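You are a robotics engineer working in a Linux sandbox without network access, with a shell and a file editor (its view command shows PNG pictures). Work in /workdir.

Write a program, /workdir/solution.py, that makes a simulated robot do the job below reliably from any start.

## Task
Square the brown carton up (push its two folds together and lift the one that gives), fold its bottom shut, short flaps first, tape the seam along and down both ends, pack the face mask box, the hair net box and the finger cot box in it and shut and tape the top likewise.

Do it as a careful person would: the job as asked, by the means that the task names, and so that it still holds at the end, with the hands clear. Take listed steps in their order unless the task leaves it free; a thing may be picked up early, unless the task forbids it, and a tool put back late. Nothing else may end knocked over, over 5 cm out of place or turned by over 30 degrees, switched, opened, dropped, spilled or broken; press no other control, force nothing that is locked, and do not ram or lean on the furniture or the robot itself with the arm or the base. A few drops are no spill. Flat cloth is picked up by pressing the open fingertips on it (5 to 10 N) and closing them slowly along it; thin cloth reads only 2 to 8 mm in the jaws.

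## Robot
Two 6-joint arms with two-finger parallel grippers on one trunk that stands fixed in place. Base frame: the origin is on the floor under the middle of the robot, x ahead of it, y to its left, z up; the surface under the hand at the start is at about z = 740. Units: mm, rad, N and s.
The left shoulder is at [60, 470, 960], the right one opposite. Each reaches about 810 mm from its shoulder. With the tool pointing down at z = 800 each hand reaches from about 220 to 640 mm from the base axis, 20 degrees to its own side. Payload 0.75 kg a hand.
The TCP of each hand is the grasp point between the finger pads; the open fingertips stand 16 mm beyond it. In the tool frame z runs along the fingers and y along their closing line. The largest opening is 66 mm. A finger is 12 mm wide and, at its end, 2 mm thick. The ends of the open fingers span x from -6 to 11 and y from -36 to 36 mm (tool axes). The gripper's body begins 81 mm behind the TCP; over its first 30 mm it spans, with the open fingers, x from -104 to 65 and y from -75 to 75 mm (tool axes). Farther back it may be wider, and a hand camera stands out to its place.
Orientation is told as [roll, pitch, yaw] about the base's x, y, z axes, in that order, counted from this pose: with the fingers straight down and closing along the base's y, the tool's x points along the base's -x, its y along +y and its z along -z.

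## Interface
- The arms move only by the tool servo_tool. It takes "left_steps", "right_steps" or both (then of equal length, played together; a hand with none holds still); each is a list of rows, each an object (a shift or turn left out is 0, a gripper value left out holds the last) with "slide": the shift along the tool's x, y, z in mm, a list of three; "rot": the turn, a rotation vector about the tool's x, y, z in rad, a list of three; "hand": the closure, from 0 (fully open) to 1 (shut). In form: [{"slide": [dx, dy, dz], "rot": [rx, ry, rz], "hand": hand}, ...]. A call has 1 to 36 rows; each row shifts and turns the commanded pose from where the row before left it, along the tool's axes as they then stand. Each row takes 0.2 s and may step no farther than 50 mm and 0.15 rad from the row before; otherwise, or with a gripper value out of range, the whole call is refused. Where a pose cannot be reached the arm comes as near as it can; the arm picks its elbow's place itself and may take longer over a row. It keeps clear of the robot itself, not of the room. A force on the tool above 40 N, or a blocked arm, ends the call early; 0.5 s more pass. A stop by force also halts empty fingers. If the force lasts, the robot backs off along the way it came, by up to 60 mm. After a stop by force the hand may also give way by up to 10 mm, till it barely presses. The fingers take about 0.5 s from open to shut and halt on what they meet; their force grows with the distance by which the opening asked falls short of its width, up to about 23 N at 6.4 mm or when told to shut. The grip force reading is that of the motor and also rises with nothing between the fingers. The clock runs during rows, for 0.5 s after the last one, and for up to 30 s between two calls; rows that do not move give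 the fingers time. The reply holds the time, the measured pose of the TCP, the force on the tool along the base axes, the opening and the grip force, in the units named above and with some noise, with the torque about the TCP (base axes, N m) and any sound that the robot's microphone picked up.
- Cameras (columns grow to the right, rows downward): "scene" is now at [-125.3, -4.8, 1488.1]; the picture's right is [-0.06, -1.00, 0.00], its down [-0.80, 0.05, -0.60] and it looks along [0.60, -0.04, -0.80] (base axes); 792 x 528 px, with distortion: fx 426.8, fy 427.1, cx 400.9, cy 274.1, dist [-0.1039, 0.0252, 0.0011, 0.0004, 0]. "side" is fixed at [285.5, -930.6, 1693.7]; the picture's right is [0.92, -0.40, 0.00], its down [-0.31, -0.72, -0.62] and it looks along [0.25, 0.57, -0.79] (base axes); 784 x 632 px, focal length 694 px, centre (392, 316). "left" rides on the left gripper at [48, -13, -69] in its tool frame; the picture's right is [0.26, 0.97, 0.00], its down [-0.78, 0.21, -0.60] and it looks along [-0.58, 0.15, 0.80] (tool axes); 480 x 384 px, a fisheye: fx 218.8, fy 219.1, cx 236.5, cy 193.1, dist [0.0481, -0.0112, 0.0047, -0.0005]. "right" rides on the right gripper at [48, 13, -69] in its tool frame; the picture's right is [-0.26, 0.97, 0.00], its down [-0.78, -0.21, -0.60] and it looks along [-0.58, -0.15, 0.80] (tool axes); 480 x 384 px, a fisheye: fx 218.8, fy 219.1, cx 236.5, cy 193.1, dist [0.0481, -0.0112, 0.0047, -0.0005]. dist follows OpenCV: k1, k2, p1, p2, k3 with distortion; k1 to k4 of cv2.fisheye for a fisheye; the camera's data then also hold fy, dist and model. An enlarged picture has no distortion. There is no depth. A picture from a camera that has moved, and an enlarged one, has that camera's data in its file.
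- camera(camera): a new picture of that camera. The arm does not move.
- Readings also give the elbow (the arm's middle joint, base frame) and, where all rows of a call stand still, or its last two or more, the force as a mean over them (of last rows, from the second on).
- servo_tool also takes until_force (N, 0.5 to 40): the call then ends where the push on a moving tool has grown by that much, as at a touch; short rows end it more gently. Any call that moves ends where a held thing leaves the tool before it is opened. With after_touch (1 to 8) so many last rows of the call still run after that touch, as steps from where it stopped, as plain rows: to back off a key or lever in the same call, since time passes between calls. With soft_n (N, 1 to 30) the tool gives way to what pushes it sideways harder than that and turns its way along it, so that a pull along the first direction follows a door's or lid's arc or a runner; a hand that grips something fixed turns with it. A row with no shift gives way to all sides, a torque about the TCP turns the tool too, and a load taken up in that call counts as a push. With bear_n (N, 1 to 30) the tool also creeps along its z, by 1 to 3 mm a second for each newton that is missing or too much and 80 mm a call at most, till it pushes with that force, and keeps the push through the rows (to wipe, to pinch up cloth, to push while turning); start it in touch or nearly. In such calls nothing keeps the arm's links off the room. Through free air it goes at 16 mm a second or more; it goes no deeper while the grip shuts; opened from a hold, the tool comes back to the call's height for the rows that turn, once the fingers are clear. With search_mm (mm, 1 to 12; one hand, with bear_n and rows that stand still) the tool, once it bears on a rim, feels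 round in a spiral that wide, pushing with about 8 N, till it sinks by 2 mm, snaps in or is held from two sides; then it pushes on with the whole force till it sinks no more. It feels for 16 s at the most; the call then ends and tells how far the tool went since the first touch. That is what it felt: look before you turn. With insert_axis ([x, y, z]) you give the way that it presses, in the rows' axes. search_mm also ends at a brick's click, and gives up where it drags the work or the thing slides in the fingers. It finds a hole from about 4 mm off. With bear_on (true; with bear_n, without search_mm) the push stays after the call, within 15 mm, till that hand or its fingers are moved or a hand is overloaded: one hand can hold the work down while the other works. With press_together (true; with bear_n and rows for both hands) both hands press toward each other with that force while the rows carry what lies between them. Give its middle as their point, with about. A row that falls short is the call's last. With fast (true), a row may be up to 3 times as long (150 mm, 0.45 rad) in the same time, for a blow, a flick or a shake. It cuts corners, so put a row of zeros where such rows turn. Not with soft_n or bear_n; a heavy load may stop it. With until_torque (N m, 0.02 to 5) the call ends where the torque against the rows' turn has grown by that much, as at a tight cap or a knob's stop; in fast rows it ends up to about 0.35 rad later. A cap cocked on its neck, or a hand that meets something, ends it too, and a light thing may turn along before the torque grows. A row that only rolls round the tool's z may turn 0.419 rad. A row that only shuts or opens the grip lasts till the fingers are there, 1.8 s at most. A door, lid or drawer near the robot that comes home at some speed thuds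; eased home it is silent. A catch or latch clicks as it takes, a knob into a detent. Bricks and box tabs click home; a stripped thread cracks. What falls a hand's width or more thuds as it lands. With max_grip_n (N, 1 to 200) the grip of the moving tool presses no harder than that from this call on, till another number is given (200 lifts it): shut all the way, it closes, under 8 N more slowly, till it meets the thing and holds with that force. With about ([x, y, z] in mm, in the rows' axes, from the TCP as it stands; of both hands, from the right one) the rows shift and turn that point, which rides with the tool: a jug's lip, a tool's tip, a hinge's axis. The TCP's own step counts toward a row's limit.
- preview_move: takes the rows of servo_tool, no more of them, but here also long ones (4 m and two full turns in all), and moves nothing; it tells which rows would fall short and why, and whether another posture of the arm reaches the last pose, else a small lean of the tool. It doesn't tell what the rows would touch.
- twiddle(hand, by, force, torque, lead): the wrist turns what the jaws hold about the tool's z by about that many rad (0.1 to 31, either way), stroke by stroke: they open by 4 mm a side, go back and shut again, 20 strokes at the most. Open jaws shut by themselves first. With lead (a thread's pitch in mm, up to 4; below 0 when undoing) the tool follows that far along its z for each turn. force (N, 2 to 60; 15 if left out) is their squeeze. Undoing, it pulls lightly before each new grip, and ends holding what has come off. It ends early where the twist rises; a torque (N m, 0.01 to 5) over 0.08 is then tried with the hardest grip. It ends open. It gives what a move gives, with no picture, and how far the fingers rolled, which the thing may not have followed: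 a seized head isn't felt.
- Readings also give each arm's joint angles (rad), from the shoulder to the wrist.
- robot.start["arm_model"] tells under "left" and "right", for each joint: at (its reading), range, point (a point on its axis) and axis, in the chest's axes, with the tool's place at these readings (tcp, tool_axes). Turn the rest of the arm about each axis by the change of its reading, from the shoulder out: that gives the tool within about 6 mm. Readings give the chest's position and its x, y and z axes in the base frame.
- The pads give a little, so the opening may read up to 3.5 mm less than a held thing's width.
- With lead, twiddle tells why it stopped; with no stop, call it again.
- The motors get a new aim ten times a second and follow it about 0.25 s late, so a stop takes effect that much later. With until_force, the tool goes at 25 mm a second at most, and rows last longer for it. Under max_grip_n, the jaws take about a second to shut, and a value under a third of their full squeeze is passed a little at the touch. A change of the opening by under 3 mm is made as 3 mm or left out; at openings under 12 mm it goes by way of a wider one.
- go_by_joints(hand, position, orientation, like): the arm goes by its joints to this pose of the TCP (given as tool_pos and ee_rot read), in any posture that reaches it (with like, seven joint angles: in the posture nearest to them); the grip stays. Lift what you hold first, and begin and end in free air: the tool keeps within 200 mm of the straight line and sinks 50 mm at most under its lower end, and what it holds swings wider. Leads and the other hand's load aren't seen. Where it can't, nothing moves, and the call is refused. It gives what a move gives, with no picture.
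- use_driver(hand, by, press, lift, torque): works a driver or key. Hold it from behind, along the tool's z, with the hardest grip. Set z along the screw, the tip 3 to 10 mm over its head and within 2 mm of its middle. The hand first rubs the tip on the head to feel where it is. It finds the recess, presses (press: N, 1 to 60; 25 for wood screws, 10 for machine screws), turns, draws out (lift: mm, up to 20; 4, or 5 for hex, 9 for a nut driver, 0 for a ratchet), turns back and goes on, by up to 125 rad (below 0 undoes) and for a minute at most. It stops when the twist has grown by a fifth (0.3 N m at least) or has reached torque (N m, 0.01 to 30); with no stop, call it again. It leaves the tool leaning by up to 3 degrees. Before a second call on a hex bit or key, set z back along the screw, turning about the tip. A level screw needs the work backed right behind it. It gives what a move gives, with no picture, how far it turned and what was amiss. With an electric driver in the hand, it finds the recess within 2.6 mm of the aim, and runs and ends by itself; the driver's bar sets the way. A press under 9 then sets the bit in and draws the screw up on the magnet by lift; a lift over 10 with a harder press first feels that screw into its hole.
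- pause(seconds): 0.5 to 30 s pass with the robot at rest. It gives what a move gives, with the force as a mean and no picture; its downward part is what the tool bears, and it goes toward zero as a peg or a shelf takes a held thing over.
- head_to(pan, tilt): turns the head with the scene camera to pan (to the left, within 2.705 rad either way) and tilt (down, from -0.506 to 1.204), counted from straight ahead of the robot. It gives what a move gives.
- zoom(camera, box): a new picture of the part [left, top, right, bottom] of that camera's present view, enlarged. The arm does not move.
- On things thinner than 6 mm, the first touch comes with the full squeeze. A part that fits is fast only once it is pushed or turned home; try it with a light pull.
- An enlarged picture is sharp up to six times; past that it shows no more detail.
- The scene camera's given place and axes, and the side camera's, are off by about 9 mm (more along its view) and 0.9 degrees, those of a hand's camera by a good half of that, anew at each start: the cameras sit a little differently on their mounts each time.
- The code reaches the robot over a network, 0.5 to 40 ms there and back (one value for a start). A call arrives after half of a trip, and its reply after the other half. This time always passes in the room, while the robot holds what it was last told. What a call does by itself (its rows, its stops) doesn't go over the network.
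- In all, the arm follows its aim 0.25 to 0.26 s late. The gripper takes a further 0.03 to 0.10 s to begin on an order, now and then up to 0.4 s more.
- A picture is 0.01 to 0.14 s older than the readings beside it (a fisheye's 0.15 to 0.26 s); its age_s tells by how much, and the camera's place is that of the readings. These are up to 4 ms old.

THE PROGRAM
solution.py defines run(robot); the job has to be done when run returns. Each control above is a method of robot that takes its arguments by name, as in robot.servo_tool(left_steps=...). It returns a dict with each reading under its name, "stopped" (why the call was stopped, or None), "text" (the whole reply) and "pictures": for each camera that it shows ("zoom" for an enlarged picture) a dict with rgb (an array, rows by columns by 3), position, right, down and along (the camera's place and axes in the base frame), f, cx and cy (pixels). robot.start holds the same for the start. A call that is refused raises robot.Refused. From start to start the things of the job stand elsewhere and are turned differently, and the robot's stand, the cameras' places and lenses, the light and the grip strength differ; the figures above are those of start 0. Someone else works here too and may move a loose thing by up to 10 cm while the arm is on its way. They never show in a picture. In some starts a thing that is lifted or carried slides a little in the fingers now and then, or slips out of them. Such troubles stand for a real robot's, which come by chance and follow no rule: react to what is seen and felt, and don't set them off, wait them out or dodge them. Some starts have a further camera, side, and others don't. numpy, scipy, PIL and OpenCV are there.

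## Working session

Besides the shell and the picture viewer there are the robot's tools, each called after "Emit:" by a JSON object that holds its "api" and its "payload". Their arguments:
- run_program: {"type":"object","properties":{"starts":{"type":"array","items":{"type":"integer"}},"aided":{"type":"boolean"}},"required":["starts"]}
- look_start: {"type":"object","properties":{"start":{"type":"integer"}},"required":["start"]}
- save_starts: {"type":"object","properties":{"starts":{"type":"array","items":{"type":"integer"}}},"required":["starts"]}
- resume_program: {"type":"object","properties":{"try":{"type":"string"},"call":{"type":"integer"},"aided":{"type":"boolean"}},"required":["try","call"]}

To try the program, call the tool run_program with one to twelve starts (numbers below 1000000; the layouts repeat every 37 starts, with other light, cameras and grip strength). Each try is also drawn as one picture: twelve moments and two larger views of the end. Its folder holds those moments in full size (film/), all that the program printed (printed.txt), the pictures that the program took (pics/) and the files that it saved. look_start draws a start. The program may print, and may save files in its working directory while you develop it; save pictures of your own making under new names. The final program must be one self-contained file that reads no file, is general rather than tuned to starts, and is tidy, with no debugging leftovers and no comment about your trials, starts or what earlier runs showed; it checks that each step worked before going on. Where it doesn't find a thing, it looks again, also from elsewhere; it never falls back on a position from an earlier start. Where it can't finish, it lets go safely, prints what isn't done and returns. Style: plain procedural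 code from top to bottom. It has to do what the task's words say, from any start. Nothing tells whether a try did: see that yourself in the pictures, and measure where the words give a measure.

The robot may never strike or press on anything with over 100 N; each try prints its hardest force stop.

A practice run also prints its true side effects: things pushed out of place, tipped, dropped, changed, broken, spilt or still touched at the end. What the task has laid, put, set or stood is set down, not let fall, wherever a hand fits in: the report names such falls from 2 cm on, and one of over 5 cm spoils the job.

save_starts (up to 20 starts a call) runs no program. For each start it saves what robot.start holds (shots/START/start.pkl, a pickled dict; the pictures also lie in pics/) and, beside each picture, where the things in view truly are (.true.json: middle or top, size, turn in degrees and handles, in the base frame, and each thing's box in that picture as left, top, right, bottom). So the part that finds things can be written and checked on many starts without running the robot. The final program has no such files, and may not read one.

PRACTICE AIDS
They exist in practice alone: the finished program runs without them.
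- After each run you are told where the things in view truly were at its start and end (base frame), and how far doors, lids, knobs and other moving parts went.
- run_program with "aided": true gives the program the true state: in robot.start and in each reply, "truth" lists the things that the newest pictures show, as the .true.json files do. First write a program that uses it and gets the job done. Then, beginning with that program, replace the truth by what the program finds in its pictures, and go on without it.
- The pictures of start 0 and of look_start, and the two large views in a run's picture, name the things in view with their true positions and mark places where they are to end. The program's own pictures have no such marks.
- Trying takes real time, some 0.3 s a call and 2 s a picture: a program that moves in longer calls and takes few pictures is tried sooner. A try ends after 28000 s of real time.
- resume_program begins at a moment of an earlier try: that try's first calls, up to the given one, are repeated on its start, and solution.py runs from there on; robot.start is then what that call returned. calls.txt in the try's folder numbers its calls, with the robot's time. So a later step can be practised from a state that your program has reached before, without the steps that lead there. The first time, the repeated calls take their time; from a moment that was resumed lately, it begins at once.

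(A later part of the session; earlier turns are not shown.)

View /workdir/view/m.png

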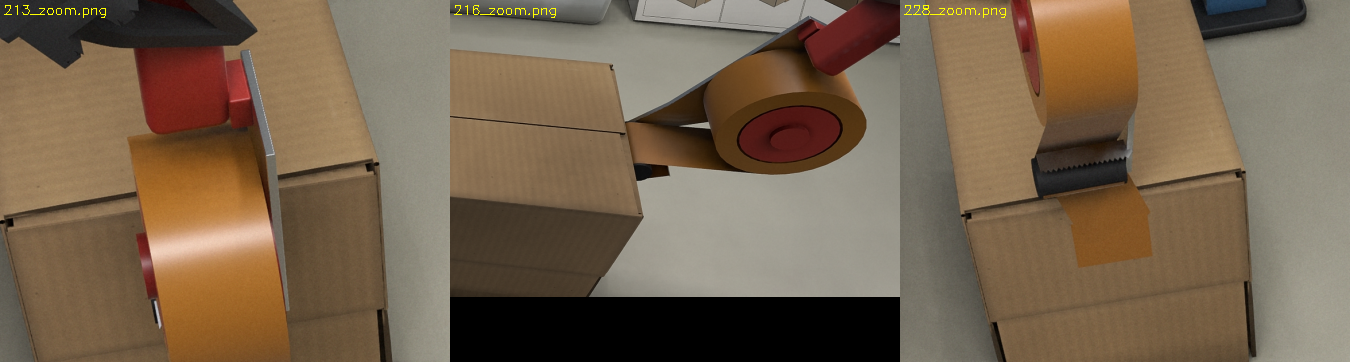

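```bash
cd /workdir && ls . dev tools && wc -l dev/*.py tools/*.py && cat dev/base.py
```

```text
.:
__pycache__
dev
mk.sh
pics
runs
shots
solution.py
start0
tools
view

dev:
base.py
base_v1.py
cal.py
dbg.py
e1.py
e10.py
e11.py
e12.py
e13.py
e14.py
e15.py
e16.py
e17.py
e18.py
e19.py
e2.py
e20.py
e21.py
e22.py
e23.py
e24.py
e25.py
e26.py
e27.py
e28.py
e29.py
e3.py
e4.py
e5.py
e6.py
e7.py
e8.py
e9.py
fit0.py
gun0.py

tools:
calfit.py
calmod.py
dry.py
lay.py
log.py
mont.py
ov.py
pic.py
res.py
sh.py
stiff.py
top.py
  299 dev/base.py
  225 dev/base_v1.py
   36 dev/cal.py
  125 dev/dbg.py
   20 dev/e1.py
   36 dev/e10.py
   60 dev/e11.py
   42 dev/e12.py
   35 dev/e13.py
   27 dev/e14.py
   23 dev/e15.py
   35 dev/e16.py
   26 dev/e17.py
   42 dev/e18.py
   25 dev/e19.py
   33 dev/e2.py
   33 dev/e20.py
   48 dev/e21.py
   37 dev/e22.py
   44 dev/e23.py
   19 dev/e24.py
   33 dev/e25.py
   19 dev/e26.py
   14 dev/e27.py
   16 dev/e28.py
   18 dev/e29.py
   25 dev/e3.py
   27 dev/e4.py
   22 dev/e5.py
   20 dev/e6.py
   18 dev/e7.py
   22 dev/e8.py
   38 dev/e9.py
  121 dev/fit0.py
   34 dev/gun0.py
   20 tools/calfit.py
   35 tools/calmod.py
   68 tools/dry.py
   20 tools/lay.py
   10 tools/log.py
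   18 tools/mont.py
   16 tools/ov.py
   22 tools/pic.py
   13 tools/res.py
    6 tools/sh.py
   22 tools/stiff.py
   16 tools/top.py
 1963 total
import math
import numpy as np
import cv2
from scipy.spatial.transform import Rotation
from scipy.optimize import least_squares

S = {}
HANDS = ('left', 'right')
SIDE = {'left': 1.0, 'right': -1.0}
DOWN = np.diag([-1.0, 1.0, -1.0])
X, Y, Z = np.eye(3)
TABLE = 740.0
LIMITS = np.array([[-3.054, 3.054], [-1.815, 1.221], [0.035, 3.106], [-3.054, 3.054], [-1.832, 2.199], [-3.054, 3.054]])
GIVE = np.array([0.0, 2.6, 3.0, 12.0, 11.0, 12.0]) / 1000
SOFT = np.array([11.5, 3.5, 5.0, 12.0, 10.0, 20.0]) / 1000
DRAG = np.array([1.5, 6.0, 5.0, 1.5, 1.5, 3.0]) / 1000


class Failed(Exception):
    pass


# ---------------------------------------------------------------- geometry

def vec(*a):
    return np.array(a, float)


def unit(v):
    v = np.asarray(v, float)
    return v / np.linalg.norm(v)


def rotm(v):
    return cv2.Rodrigues(np.asarray(v, float))[0]


def rotv(R):
    return Rotation.from_matrix(R).as_rotvec()


def turn(axis, deg):
    return rotm(unit(axis) * math.radians(deg))


def frame(z, y=None, x=None):
    """Tool axes with the fingers along z, and y or x as near to the given direction as can be."""
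    z = unit(z)
    x = unit(np.cross(y, z)) if y is not None else unit(x - z * np.dot(x, z))
    return np.column_stack([x, np.cross(z, x), z])


def between(a, b, t):
    return a[0] + (b[0] - a[0]) * t, a[1] @ rotm(rotv(a[1].T @ b[1]) * t)


def rows_needed(a, b, step, spin):
    return max(1, math.ceil(max(np.linalg.norm(b[0] - a[0]) / step, np.linalg.norm(rotv(a[1].T @ b[1])) / spin) - 1e-6))


def tip(p, R, off=(2.5, 0, 16)):
    """The pose that puts a point of the tool, by default the fingertips' middle, at p."""
    return np.asarray(p, float) - R @ np.array(off, float), R


# ---------------------------------------------------------------- the arms' kinematics

def arm_points(hand, q):
    """Shoulder, elbow, wrist, TCP, tool axes and joint axes for six joint angles."""
    s = -SIDE[hand]
    shoulder = vec(60, 470 * SIDE[hand], 960)
    upper = rotm(Z * s * q[0]) @ rotm(Y * q[1])
    elbow = shoulder + upper @ vec(59.55, 0, 300)
    fore = upper @ rotm(Y * (q[2] - math.pi / 2))
    wrist = elbow + fore[:, 0] * 300
    bent = fore @ rotm(X * s * q[3]) @ rotm(Y * q[4])
    R = bent @ rotm(X * s * q[5])
    tool = np.column_stack([-R[:, 2], R[:, 1], R[:, 0]])
    axes = np.array([Z * s, upper[:, 1], upper[:, 1], fore[:, 0] * s, bent[:, 1], bent[:, 0] * s])
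    return shoulder, elbow, wrist, wrist + 199.8 * tool[:, 2], tool, axes


def tool_at(hand, q):
    return arm_points(hand, q)[3:5]


def arm_joints(hand, p, R, like=None):
    """Joint angles for a pose, with the elbow up and the wrist nearest to like; None if out of reach."""
    s = -SIDE[hand]
    w = p - 199.8 * R[:, 2] - vec(60, 470 * SIDE[hand], 960)
    az, r = math.atan2(w[1], w[0]), math.hypot(w[0], w[1])
    d, a = np.linalg.norm(w), 305.85
    if not 60 < d < a + 300:
        return None
    q1 = math.atan2(r, w[2]) - math.acos((a * a + d * d - 300 ** 2) / (2 * a * d)) - 0.19595
    q2 = math.pi - math.acos((a * a + 300 ** 2 - d * d) / (2 * a * 300)) + 0.19595
    M = (rotm(Z * az) @ rotm(Y * (q1 + q2 - math.pi / 2))).T @ np.column_stack([R[:, 2], R[:, 1], -R[:, 0]])
    q4 = math.acos(np.clip(M[0, 0], -1, 1))
    both = [vec(s * az, q1, q2, s * math.atan2(k * M[1, 0], -k * M[2, 0]), k * q4, s * math.atan2(k * M[0, 1], k * M[0, 2])) for k in (1, -1)]
    return both[0] if like is None else min(both, key=lambda q: np.abs(q - like).sum())


def sag(hand, q):
    """How far the soft joints give under the weight of the arm and its load."""
    shoulder, elbow, wrist, p, R, axes = arm_points(hand, q)
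    mass, centre = S['load'][hand]
    weights = [(0.8, shoulder * 0.3 + elbow * 0.7, 1), (0.73, elbow * 0.45 + wrist * 0.55, 2), (0.12, wrist + R[:, 2] * 45, 4),
               (0.6, p + R @ vec(-10, 0, -100), 5), (mass, p + R @ centre, 5)]
    torque = np.zeros(6)
    for m, c, last in weights:
        arms = c - np.array([shoulder, shoulder, elbow, wrist, wrist, wrist])
        torque[:last + 1] += (m * 0.00981 * (arms[:, 0] * axes[:, 1] - arms[:, 1] * axes[:, 0]))[:last + 1]
    return GIVE * torque


def strain(hand, q, push):
    """How far beyond its place the arm must be aimed for the fingertips to push with a force."""
    shoulder, elbow, wrist, p, R, axes = arm_points(hand, q)
    arms = p + R @ S.get('point', {}).get(hand, Z * 16) - np.array([shoulder, shoulder, elbow, wrist, wrist, wrist])
    return SOFT * (np.cross(arms, push) * axes).sum(1) / 1000


# ---------------------------------------------------------------- readings and motion

def take(reply):
    if 'left_tool_pos' in reply:
        S['last'] = reply
    log_reply(reply)
    return reply


def read_pose(hand):
    r = S['last']
    return np.array(r[hand + '_tool_pos'], float), Rotation.from_euler('xyz', r[hand + '_ee_rot']).as_matrix() @ DOWN


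def joints(hand):
    """The true joint angles: the readings with their calibrated offsets."""
    return np.delete(np.array(S['last'][hand + '_joint angles'], float), 2) + S['bias'][hand]


def pose(hand):
    return tool_at(hand, joints(hand))


def force(hand):
    return np.array(S['last'][hand + '_wrist_force'], float)


def width(hand):
    return S['last'][hand + '_grip_width']


def aim(hand):
    return tool_at(hand, S['q'][hand])


def resync(hand):
    """Takes the arm's present place as its aim, as the servo does after a stop."""
    S['q'][hand], S['sent'][hand], S['lead'][hand], S['push'][hand] = joints(hand), read_pose(hand), np.zeros(6), np.zeros(3)


def begin(robot):
    S.update(robot=robot, last=robot.start, q={}, sent={}, lead={}, push={})
    S['bias'] = {h: np.zeros(6) for h in HANDS}
    S['mount'] = {h: np.zeros(6) for h in HANDS}
    S['load'] = {h: (0.0, np.zeros(3)) for h in HANDS}
    for h in HANDS:
        resync(h)


def jump(hand, q):
    """Goes by the joints to true joint angles, which also ties the servo's aim to ours."""
    order = q - S['bias'][hand] - sag(hand, q)
    p, R = tool_at(hand, order)
    rpy = Rotation.from_matrix(R @ DOWN).as_euler('xyz')
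    S['q'][hand], S['sent'][hand], S['lead'][hand] = q, (p, R), np.zeros(6)
    take(S['robot'].go_by_joints(hand=hand, position=p.tolist(), orientation=rpy.tolist(), like=np.insert(order, 2, 0).tolist()))


def drive(ways, grip=None, push=None, **options):
    """Plays equally long lists of true joint angles, allowing for offsets, sag and friction. Returns why it stopped."""
    orders = {}
    for h, way in ways.items():
        orders[h] = [S['sent'][h]]
        pushes = np.linspace(S['push'][h], (push or {}).get(h, S['push'][h]), len(way) + 1)[1:]
        for q, S['push'][h] in zip(way, pushes):
            change = q - S['q'][h]
            limit = np.maximum(DRAG, np.abs(S['lead'][h]) - 0.2 * np.abs(change).max())
            S['lead'][h], S['q'][h] = np.clip(S['lead'][h] + 2 * change, -limit, limit), q
            orders[h].append(tool_at(h, q - S['bias'][h] - sag(h, q) + strain(h, q, S['push'][h]) + S['lead'][h]))
    rows = {h: [] for h in ways}
    for k in range(len(next(iter(ways.values())))):
        n = max(rows_needed(o[k], o[k + 1], 49, 0.148) for o in orders.values())
        for h, o in orders.items():
            for i in range(n):
                (p, R), (p2, R2) = between(o[k], o[k + 1], i / n), between(o[k], o[k + 1], (i + 1) / n)
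                rows[h].append({'slide': (R.T @ (p2 - p)).tolist(), 'rot': rotv(R.T @ R2).tolist()})
    for h in ways:
        S['sent'][h] = orders[h][-1]
        if grip and h in grip:
            rows[h][0]['hand'] = float(np.clip(1 - grip[h] / 66, 0, 1))
    total = len(next(iter(rows.values())))
    size = math.ceil(total / math.ceil(total / 36))
    for first in range(0, total, size):
        reply = take(S['robot'].servo_tool(**{h + '_steps': r[first:first + size] for h, r in rows.items()}, **options))
        if reply['stopped']:
            for h in HANDS:
                resync(h)
            return reply['stopped']
    return None


def move(left=None, right=None, step=35, spin=0.13, rest=0, **options):
    """Takes the hands along straight lines through lists of poses (p, R), in step with each other."""
    goals = {h: list(w) for h, w in (('left', left), ('right', right)) if w is not None}
    at = {h: aim(h) for h in goals}
    ways = {h: [S['q'][h]] for h in goals}
    for k in range(max(len(w) for w in goals.values())):
        to = {h: w[min(k, len(w) - 1)] for h, w in goals.items()}
        n = max(rows_needed(at[h], to[h], step, spin) for h in goals)
        for h in goals:
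            for i in range(n):
                q = arm_joints(h, *between(at[h], to[h], (i + 1) / n), ways[h][-1])
                if q is None:
                    raise Failed('the %s hand cannot reach %s' % (h, np.round(to[h][0])))
                ways[h].append(q)
        at = to
    return drive({h: w[1:] + w[-1:] * rest for h, w in ways.items()}, **options)


def go(hand, *poses, grip=None, push=None, **options):
    return move(**{hand: poses}, grip=None if grip is None else {hand: grip}, push=None if push is None else {hand: push}, **options)


def glide(left=None, right=None, pace=0.09, rest=0, **options):
    """Takes the arms along straight lines in joint space through lists of joint angles."""
    goals = {h: list(w) for h, w in (('left', left), ('right', right)) if w is not None}
    ways = {h: [S['q'][h]] for h in goals}
    for k in range(max(len(w) for w in goals.values())):
        legs = {h: (ways[h][-1], w[min(k, len(w) - 1)]) for h, w in goals.items()}
        n = max(1, math.ceil(max(np.abs((b - a) * vec(1, 1, 1, 0.7, 0.8, 0.7)).max() for a, b in legs.values()) / pace))
        for h, (a, b) in legs.items():
            ways[h] += [a + (b - a) * (i + 1) / n for i in range(n)]
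    return drive({h: w[1:] + w[-1:] * rest for h, w in ways.items()}, **options)


def jaws(hand, opening, **options):
    return drive({hand: [S['q'][hand]]}, grip={hand: opening}, **options)


def settle(*hands, within=1.5):
    """Nudges free hands till they rest where they are aimed."""
    for _ in range(4):
        off = [h for h in hands if np.linalg.norm(pose(h)[0] - aim(h)[0]) > within]
        if not off:
            return
        for h in off:
            S['lead'][h] = np.clip(S['lead'][h] + np.clip(arm_joints(h, *aim(h), joints(h)) - joints(h), -0.02, 0.02) * 0.9, -0.035, 0.035)
        drive({h: [S['q'][h]] * 2 for h in off})


# ---------------------------------------------------------------- cameras

def project(pic, P):
    """Pixels of base-frame points in a picture."""
    d = (np.asarray(P, float) - pic['position']) @ np.array([pic['right'], pic['down'], pic['along']]).T
    k = pic.get('dist')
    if pic.get('model') == 'fisheye':
        r = np.hypot(d[..., 0], d[..., 1]) + 1e-9
        t = np.arctan2(r, d[..., 2])
        s = t * (1 + k[0] * t ** 2 + k[1] * t ** 4 + k[2] * t ** 6 + k[3] * t ** 8) / r
        x, y = d[..., 0] * s, d[..., 1] * s
    else:
        x, y = d[..., 0] / d[..., 2], d[..., 1] / d[..., 2]
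        if k is not None:
            r2 = x * x + y * y
            s = 1 + k[0] * r2 + k[1] * r2 ** 2 + k[4] * r2 ** 3
            x, y = x * s + 2 * k[2] * x * y + k[3] * (r2 + 2 * x * x), y * s + k[2] * (r2 + 2 * y * y) + 2 * k[3] * x * y
    return np.stack([pic['cx'] + pic['f'] * x, pic['cy'] + pic.get('fy', pic['f']) * y], -1)


def rays(pic, uv):
    """Unit directions, in the base frame, of pixels."""
    uv = np.asarray(uv, float)
    flat = uv.reshape(-1, 1, 2)
    K = np.array([[pic['f'], 0, pic['cx']], [0, pic.get('fy', pic['f']), pic['cy']], [0, 0, 1]])
    if pic.get('model') == 'fisheye':
        xy = cv2.fisheye.undistortPoints(flat, K, np.array(pic['dist'], float))
    else:
        xy = cv2.undistortPoints(flat, K, np.array(pic.get('dist', np.zeros(5)), float))
    d = np.column_stack([xy.reshape(-1, 2), np.ones(len(flat))]) @ np.array([pic['right'], pic['down'], pic['along']])
    return (d / np.linalg.norm(d, axis=1, keepdims=True)).reshape(uv.shape[:-1] + (3,))


def on_level(pic, uv, z):
    d = rays(pic, uv)
    return pic['position'] + d * ((z - pic['position'][2]) / d[..., 2:])
```

```bash
cd /workdir && cat dev/dbg.py dev/gun0.py mk.sh tools/res.py tools/dry.py
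```

```text
import pickle, os
LOG = []
np.set_printoptions(suppress=True, linewidth=200)
CAL = {11: {'left': ([-2.5, 3.5, 3.8, -.6, .4, 0], [-.76, .08, -.77, 1.17, 2.25, 2.62]), 'right': ([.3, .1, -8, -.1, .2, -.1], [-.15, -.21, .19, .71, -.04, -4.69])},
       36: {'left': ([5, -.9, -1.4, -.1, -.5, .1], [.33, .66, -.87, -.75, .37, -.86]), 'right': ([2.5, 4.1, -8.2, 0, -.4, 0], [.53, -.33, .62, -.02, -1.82, 2.93])},
       33: {'left': ([.4, 1.7, -4.4, .1, -.7, -.1], [-1.18, -.37, -.09, 3.51, .57, -.05]), 'right': ([-3, 5.2, 3.2, .6, -.2, .1], [2.34, -.94, 1.34, -5.34, -2.64, 1.6])}}


def use_cal(n):
    for h in HANDS:
        S['mount'][h], S['bias'][h] = vec(*CAL[n][h][0]), np.radians(CAL[n][h][1])
        resync(h)


def log_reply(r):
    S['n'] = S.get('n', 0) + 1
    LOG.append(({k: v for k, v in r.items() if k != 'pictures'}, None, pickle.dumps({k: v for k, v in S.items() if k not in ('robot', 'last', 'pics', 'truth')})))
    if 'truth' in r:
        S['truth'] = r['truth']
    if r.get('stopped'):
        print('STOP', S['n'], r['stopped'])
        if S.get('strict', True):
            raise Failed('stopped')
    for k in r:
        if 'heard' in k or 'short' in k:
            print('NOTE', S['n'], k, r[k])


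def snap(cam, box=None):
    r = take(S['robot'].camera(camera=cam) if box is None else S['robot'].zoom(camera=cam, box=[int(v) for v in box]))
    return r['pictures'][cam if box is None else 'zoom']


def truth(name=None):
    t = {x['name'].replace('brown carton ', ''): x for x in S.get('truth') or S['robot'].start.get('truth', [])}
    return t if name is None else t.get(name)


def angles():
    t = truth()
    return ' '.join('%s=%.0f' % (''.join(w[0] for w in n.split()[:2]), x['now']) for n, x in sorted(t.items()) if 'now' in x)


def st(tag, hands=HANDS):
    out = '%d %s' % (S.get('n', 0), tag)
    for h in hands:
        p, R = pose(h)
        out += ' | %s p%s e%s r%.1f F%s w%.0f' % (h[0], np.round(p).astype(int), np.round(p - aim(h)[0]).astype(int), np.degrees(np.linalg.norm(rotv(R @ aim(h)[1].T))), np.round(force(h)).astype(int), width(h))
    print(' '.join(out.split()).replace('[ ', '['))


def save_log():
    pickle.dump(LOG, open('log.pkl', 'wb'))


def view(c, half=170, cam='side'):
    if 'cam_' + cam not in S:
        S['cam_' + cam] = {k: v for k, v in (S['robot'].start.get('pictures', {}).get(cam) or snap(cam)).items() if k != 'rgb'}
    u = project(S['cam_' + cam], c)
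    return snap(cam, [max(0, u[0] - half), max(0, u[1] - half * 0.8), min(784, u[0] + half), min(632 if cam == 'side' else 528, u[1] + half * 0.8)])


def restore(robot):
    import base64
    S.update(pickle.loads(base64.b64decode(STATE)))
    S['robot'], S['last'] = robot, robot.start
    S.setdefault('push', {h: np.zeros(3) for h in HANDS})
    if 'left_tool_pos' not in robot.start:
        S['last'] = pickle.loads(base64.b64decode(LAST))


def run(robot):
    try:
        test(robot)
    except Failed as why:
        print('FAILED', why)
    finally:
        save_log()



def true_carton():
    """Centre, axes (left to right, front to back, top to bottom), shear, flap angles from the truth."""
    t = truth()
    shear = next(t[n]['now'] if n != 'back wall' else 180 - t[n]['now'] for n in ('left wall', 'right wall', 'back wall') if n in t)
    d = vec(math.cos(math.radians(shear)), math.sin(math.radians(shear)), 0)
    A, B = [], []
    for name, along, mid, half in (('front', X, -d * 85, 51), ('right', d, X * 120, 47), ('back', -X, d * 85, 51), ('left', -d, -X * 120, 47)):
        mid = mid + np.cross(along, Z) * 1.75
        if name + ' wall' in t:
            A.append(mid); B.append(t[name + ' wall']['centre'])
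        for end, s in (('top', -1), ('bottom', 1)):
            if '%s %s flap' % (name, end) in t:
                A.append(mid + Z * s * half); B.append(t['%s %s flap' % (name, end)]['pivot'])
    A, B = np.array(A), np.array(B, float)
    R = Rotation.align_vectors(B - B.mean(0), A - A.mean(0))[0].as_matrix()
    return B.mean(0) - R @ A.mean(0), R, shear


def cs():
    c, R, shear = true_carton()
    t = truth()
    f = lambda end: '/'.join('%.0f' % t['%s %s flap' % (n, end)]['now'] if '%s %s flap' % (n, end) in t else '-' for n in ('left', 'right', 'front', 'back'))
    return 'c%s yaw%.0f e_z%.2f b%s sh%.0f B%s T%s' % (c.round().astype(int), math.degrees(math.atan2(R[1, 0], R[0, 0])), R[2, 0], R[:, 2].round(2), shear, f('bottom'), f('top'))


cos, sin = lambda d: math.cos(math.radians(d)), lambda d: math.sin(math.radians(d))


def easy(h, pose):
    return min((arm_joints(h, *pose, vec(0, 0, 0, 0, k * 9, 0)) for k in (1, -1)), key=lambda q: abs(q[3]) + abs(q[5]))


def short():
    s = cs()
    return s[:s.index('e_z')] + s[s.index('sh'):]


def stand():
    """Centre and level axes of the standing carton, e towards the right and a away from the robot."""
    c, C, th = true_carton()
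    e = unit(C[:, 0] * vec(1, 1, 0))
    e = e if e[1] < 0 else -e
    return c, e, np.cross(Z, e)
ROLLER = vec(105, -57, 0)


def gunframe(t, a):
    a = math.radians(a)
    u = -Z * math.cos(a) + t * math.sin(a)
    w = np.cross(Z, t)
    return np.column_stack([u, np.cross(w, u), w])


def held(roller, G):
    return roller + G @ (S['PG'] - ROLLER), G @ S['RG']


def roller():
    p, R = pose('right')
    return (p + R @ S['RG'].T @ (ROLLER - S['PG'])).round().astype(int).tolist()


def in_hand(update=False):
    t = truth('red tape gun')
    if not t:
        return None
    p, R = pose('right')
    G = R @ S['RG'].T
    c, h = G.T @ (vec(*t['centre']) - p) + S['PG'], G.T @ (vec(*t['handles'][0]) - p) + S['PG']
    d = c - h
    pitch, yaw = math.degrees(math.atan2(-d[2], math.hypot(d[0], d[1]))), math.degrees(math.atan2(d[1], d[0])) - 10.3
    if update and not ('DRY' in globals() and S['robot'].n):
        M = turn(Y, pitch)
        S['PG'] = vec(-127.5, -27, 0) + M.T @ (S['PG'] - h)
        S['RG'] = M.T @ S['RG']
    return 'slip', (h - vec(-127.5, -27, 0)).round().tolist(), round(pitch), round(yaw)

#!/bin/bash
cd /workdir; cat dev/base.py dev/dbg.py "$@" > solution.py; python3 -m py_compile solution.py
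import sys,pickle,base64,subprocess,glob
run,call=sys.argv[1],int(sys.argv[2])
run=glob.glob('/workdir/runs/'+run+'*')[0]
L=pickle.load(open(run+'/log.pkl','rb'))
st=None
for i,l in enumerate(L):
    s=pickle.loads(l[2]) if len(l)>2 else {'aim':l[1],'n':i+1}
    if 'left_tool_pos' in l[0]: last=l[0]
    if s['n']==call: st=s; break
subprocess.run(['/workdir/mk.sh']+sys.argv[3:])
open('/workdir/solution.py','a').write('\nSTATE = %r\nLAST = %r\n'%(base64.b64encode(pickle.dumps(st)),base64.b64encode(pickle.dumps(last))))
print(run.split('/')[-1],call)
subprocess.run(['python3','/workdir/tools/dry.py',sys.argv[1],sys.argv[2]])
"""Kinematic dry run of solution.py: dry.py START | dry.py RUN CALL"""
import sys,pickle,glob,io,contextlib,os,traceback,numpy as np
from scipy.spatial.transform import Rotation
N={'DRY':1}; exec(compile(open('/workdir/solution.py').read(),'solution.py','exec'),N)
os.chdir('/tmp')
class Fake:
    Refused=ValueError
    def __init__(s):
        s.truth=[]
        if len(sys.argv)>2:
            run=glob.glob('/workdir/runs/'+sys.argv[1]+'*')[0]; n=int(run.split('start')[-1])%37
            for l in pickle.load(open(run+'/log.pkl','rb')):
                if 'left_tool_pos' in l[0]: s.start=l[0]
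                if l[0].get('truth'): s.truth=l[0]['truth']
                if pickle.loads(l[2])['n']==int(sys.argv[2]): break
            s.pics=pickle.load(open(f'/workdir/shots/{n}/start.pkl','rb'))['pictures']; s.sent=dict(pickle.loads(l[2])['sent'])
        else:
            s.start=pickle.load(open(f'/workdir/shots/{int(sys.argv[1])%37}/start.pkl','rb')); s.pics=s.start['pictures']; s.sent=None
            import json
            T={}
            for f in glob.glob(f'/workdir/shots/{int(sys.argv[1])%37}/pics/*.true.json'):
                for t in json.load(open(f))['things']: T[t['name']]=t
            s.truth=s.start['truth']=list(T.values())
        s.r={k:v for k,v in s.start.items() if k!='pictures'}; s.n=0; s.t=0; s.warned=set()
        if s.sent is None: s.sent={h:(np.array(s.r[h+'_tool_pos']),Rotation.from_euler('xyz',s.r[h+'_ee_rot']).as_matrix()@N['DOWN']) for h in N['HANDS']}
    def reply(s,**k): s.n+=1; return dict(s.r,stopped=None,truth=s.truth,**k)
    def warn(s,m):
        if (s.n,m[:12]) not in s.warned: s.warned.add((s.n,m[:12])); print('DRY call',N['S'].get('n',0)+1,m,file=sys.stderr)
    def clash(s,h,q):
        S=N['S']; q=q+S['bias'][h]+N['sag'](h,q); p,R=N['tool_at'](h,q); w=s.r[h+'_grip_width']/2
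        parts={'finger':[(x,y*(w+t),z) for x,t,z in ((-3,2,16),(8,2,16),(-15,25,-35),(20,25,-35),(-26,10,-55),(30,10,-55)) for y in(-1,1)],
          'rail':[(x,y,z) for x in(-20,20) for y in(-75,0,75) for z in(-81,-106)],'bracket':[(x,y,z) for x in(-70,-112) for y in(-21,21) for z in(-100,-140)],
          'cam':[(65,y,z) for y in(-28,28) for z in(-75,-97)],'wrist':[(x,y,-200) for x in(-35,35) for y in(-35,35)]}
        for n,P in parts.items():
            P=p+np.array(P,float)@R.T
            if P[:,2].min()<(725 if n=='finger' else 742): s.warn('%s %s table %.0f'%(h[0],n,P[:,2].min()))
            for t in s.truth:
                if t['name'].endswith(' box') and t['centre'][2]<770:
                    d=P-np.array(t['centre']); a=np.radians(t.get('yaw',t.get('turn',0))); u=d[:,0]*np.cos(a)+d[:,1]*np.sin(a); v=-d[:,0]*np.sin(a)+d[:,1]*np.cos(a)
                    if ((abs(u)<58)&(abs(v)<26)&(d[:,2]<21)).any(): s.warn('%s %s box'%(h[0],n))
    def servo_tool(s,**k):
        for h in N['HANDS']:
            rows=k.get(h+'_steps',[])
            for row in rows:
                p,R=s.sent[h]; p=p+R@np.array(row.get('slide',[0,0,0])); R=R@N['rotm'](row.get('rot',[0,0,0])); s.sent[h]=(p,R)
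                q0=np.delete(s.r[h+'_joint angles'],2); q=N['arm_joints'](h,p,R,q0)
                if q is None: s.warn(h+' reach'); continue
                if (q<N['LIMITS'][:,0]).any() or (q>N['LIMITS'][:,1]).any(): s.warn(h+' limit %s'%q.round(2))
                if np.abs(q-q0).max()>.45: s.warn(h+' jump %s %s'%(q0.round(2),q.round(2)))
                s.r[h+'_joint angles']=list(np.insert(q,2,0)); s.r[h+'_tool_pos']=list(p); s.r[h+'_ee_rot']=list(Rotation.from_matrix(R@N['DOWN']).as_euler('xyz'))
                if 'hand' in row: s.r[h+'_grip_width']=66*(1-row['hand'])
                s.clash(h,q)
        s.t+=.5+.2*max(len(k.get(h+'_steps',[])) for h in N['HANDS'])
        return s.reply()
    def go_by_joints(s,hand,position,orientation,like):
        s.sent[hand]=(np.array(position),Rotation.from_euler('xyz',orientation).as_matrix()@N['DOWN']); s.r[hand+'_joint angles']=like
        return s.servo_tool(**{hand+'_steps':[{}]})
    def camera(s,camera): return s.reply(pictures={camera:s.pics[camera]})
    def zoom(s,camera,box): return s.reply(pictures={'zoom':s.pics[camera]})
    def pause(s,**k): return s.reply()
    def head_to(s,**k): return s.reply()
f=Fake()
try:
    out=io.StringIO()
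    with contextlib.redirect_stdout(out): N['run'](f)
    [print(l) for l in out.getvalue().splitlines() if l.startswith('FAILED')]
    print('dry ok',f.n,'calls %.0f s'%f.t)
except Exception: print(''.join(traceback.format_exc().splitlines(True)[-9:])[-900:])
```

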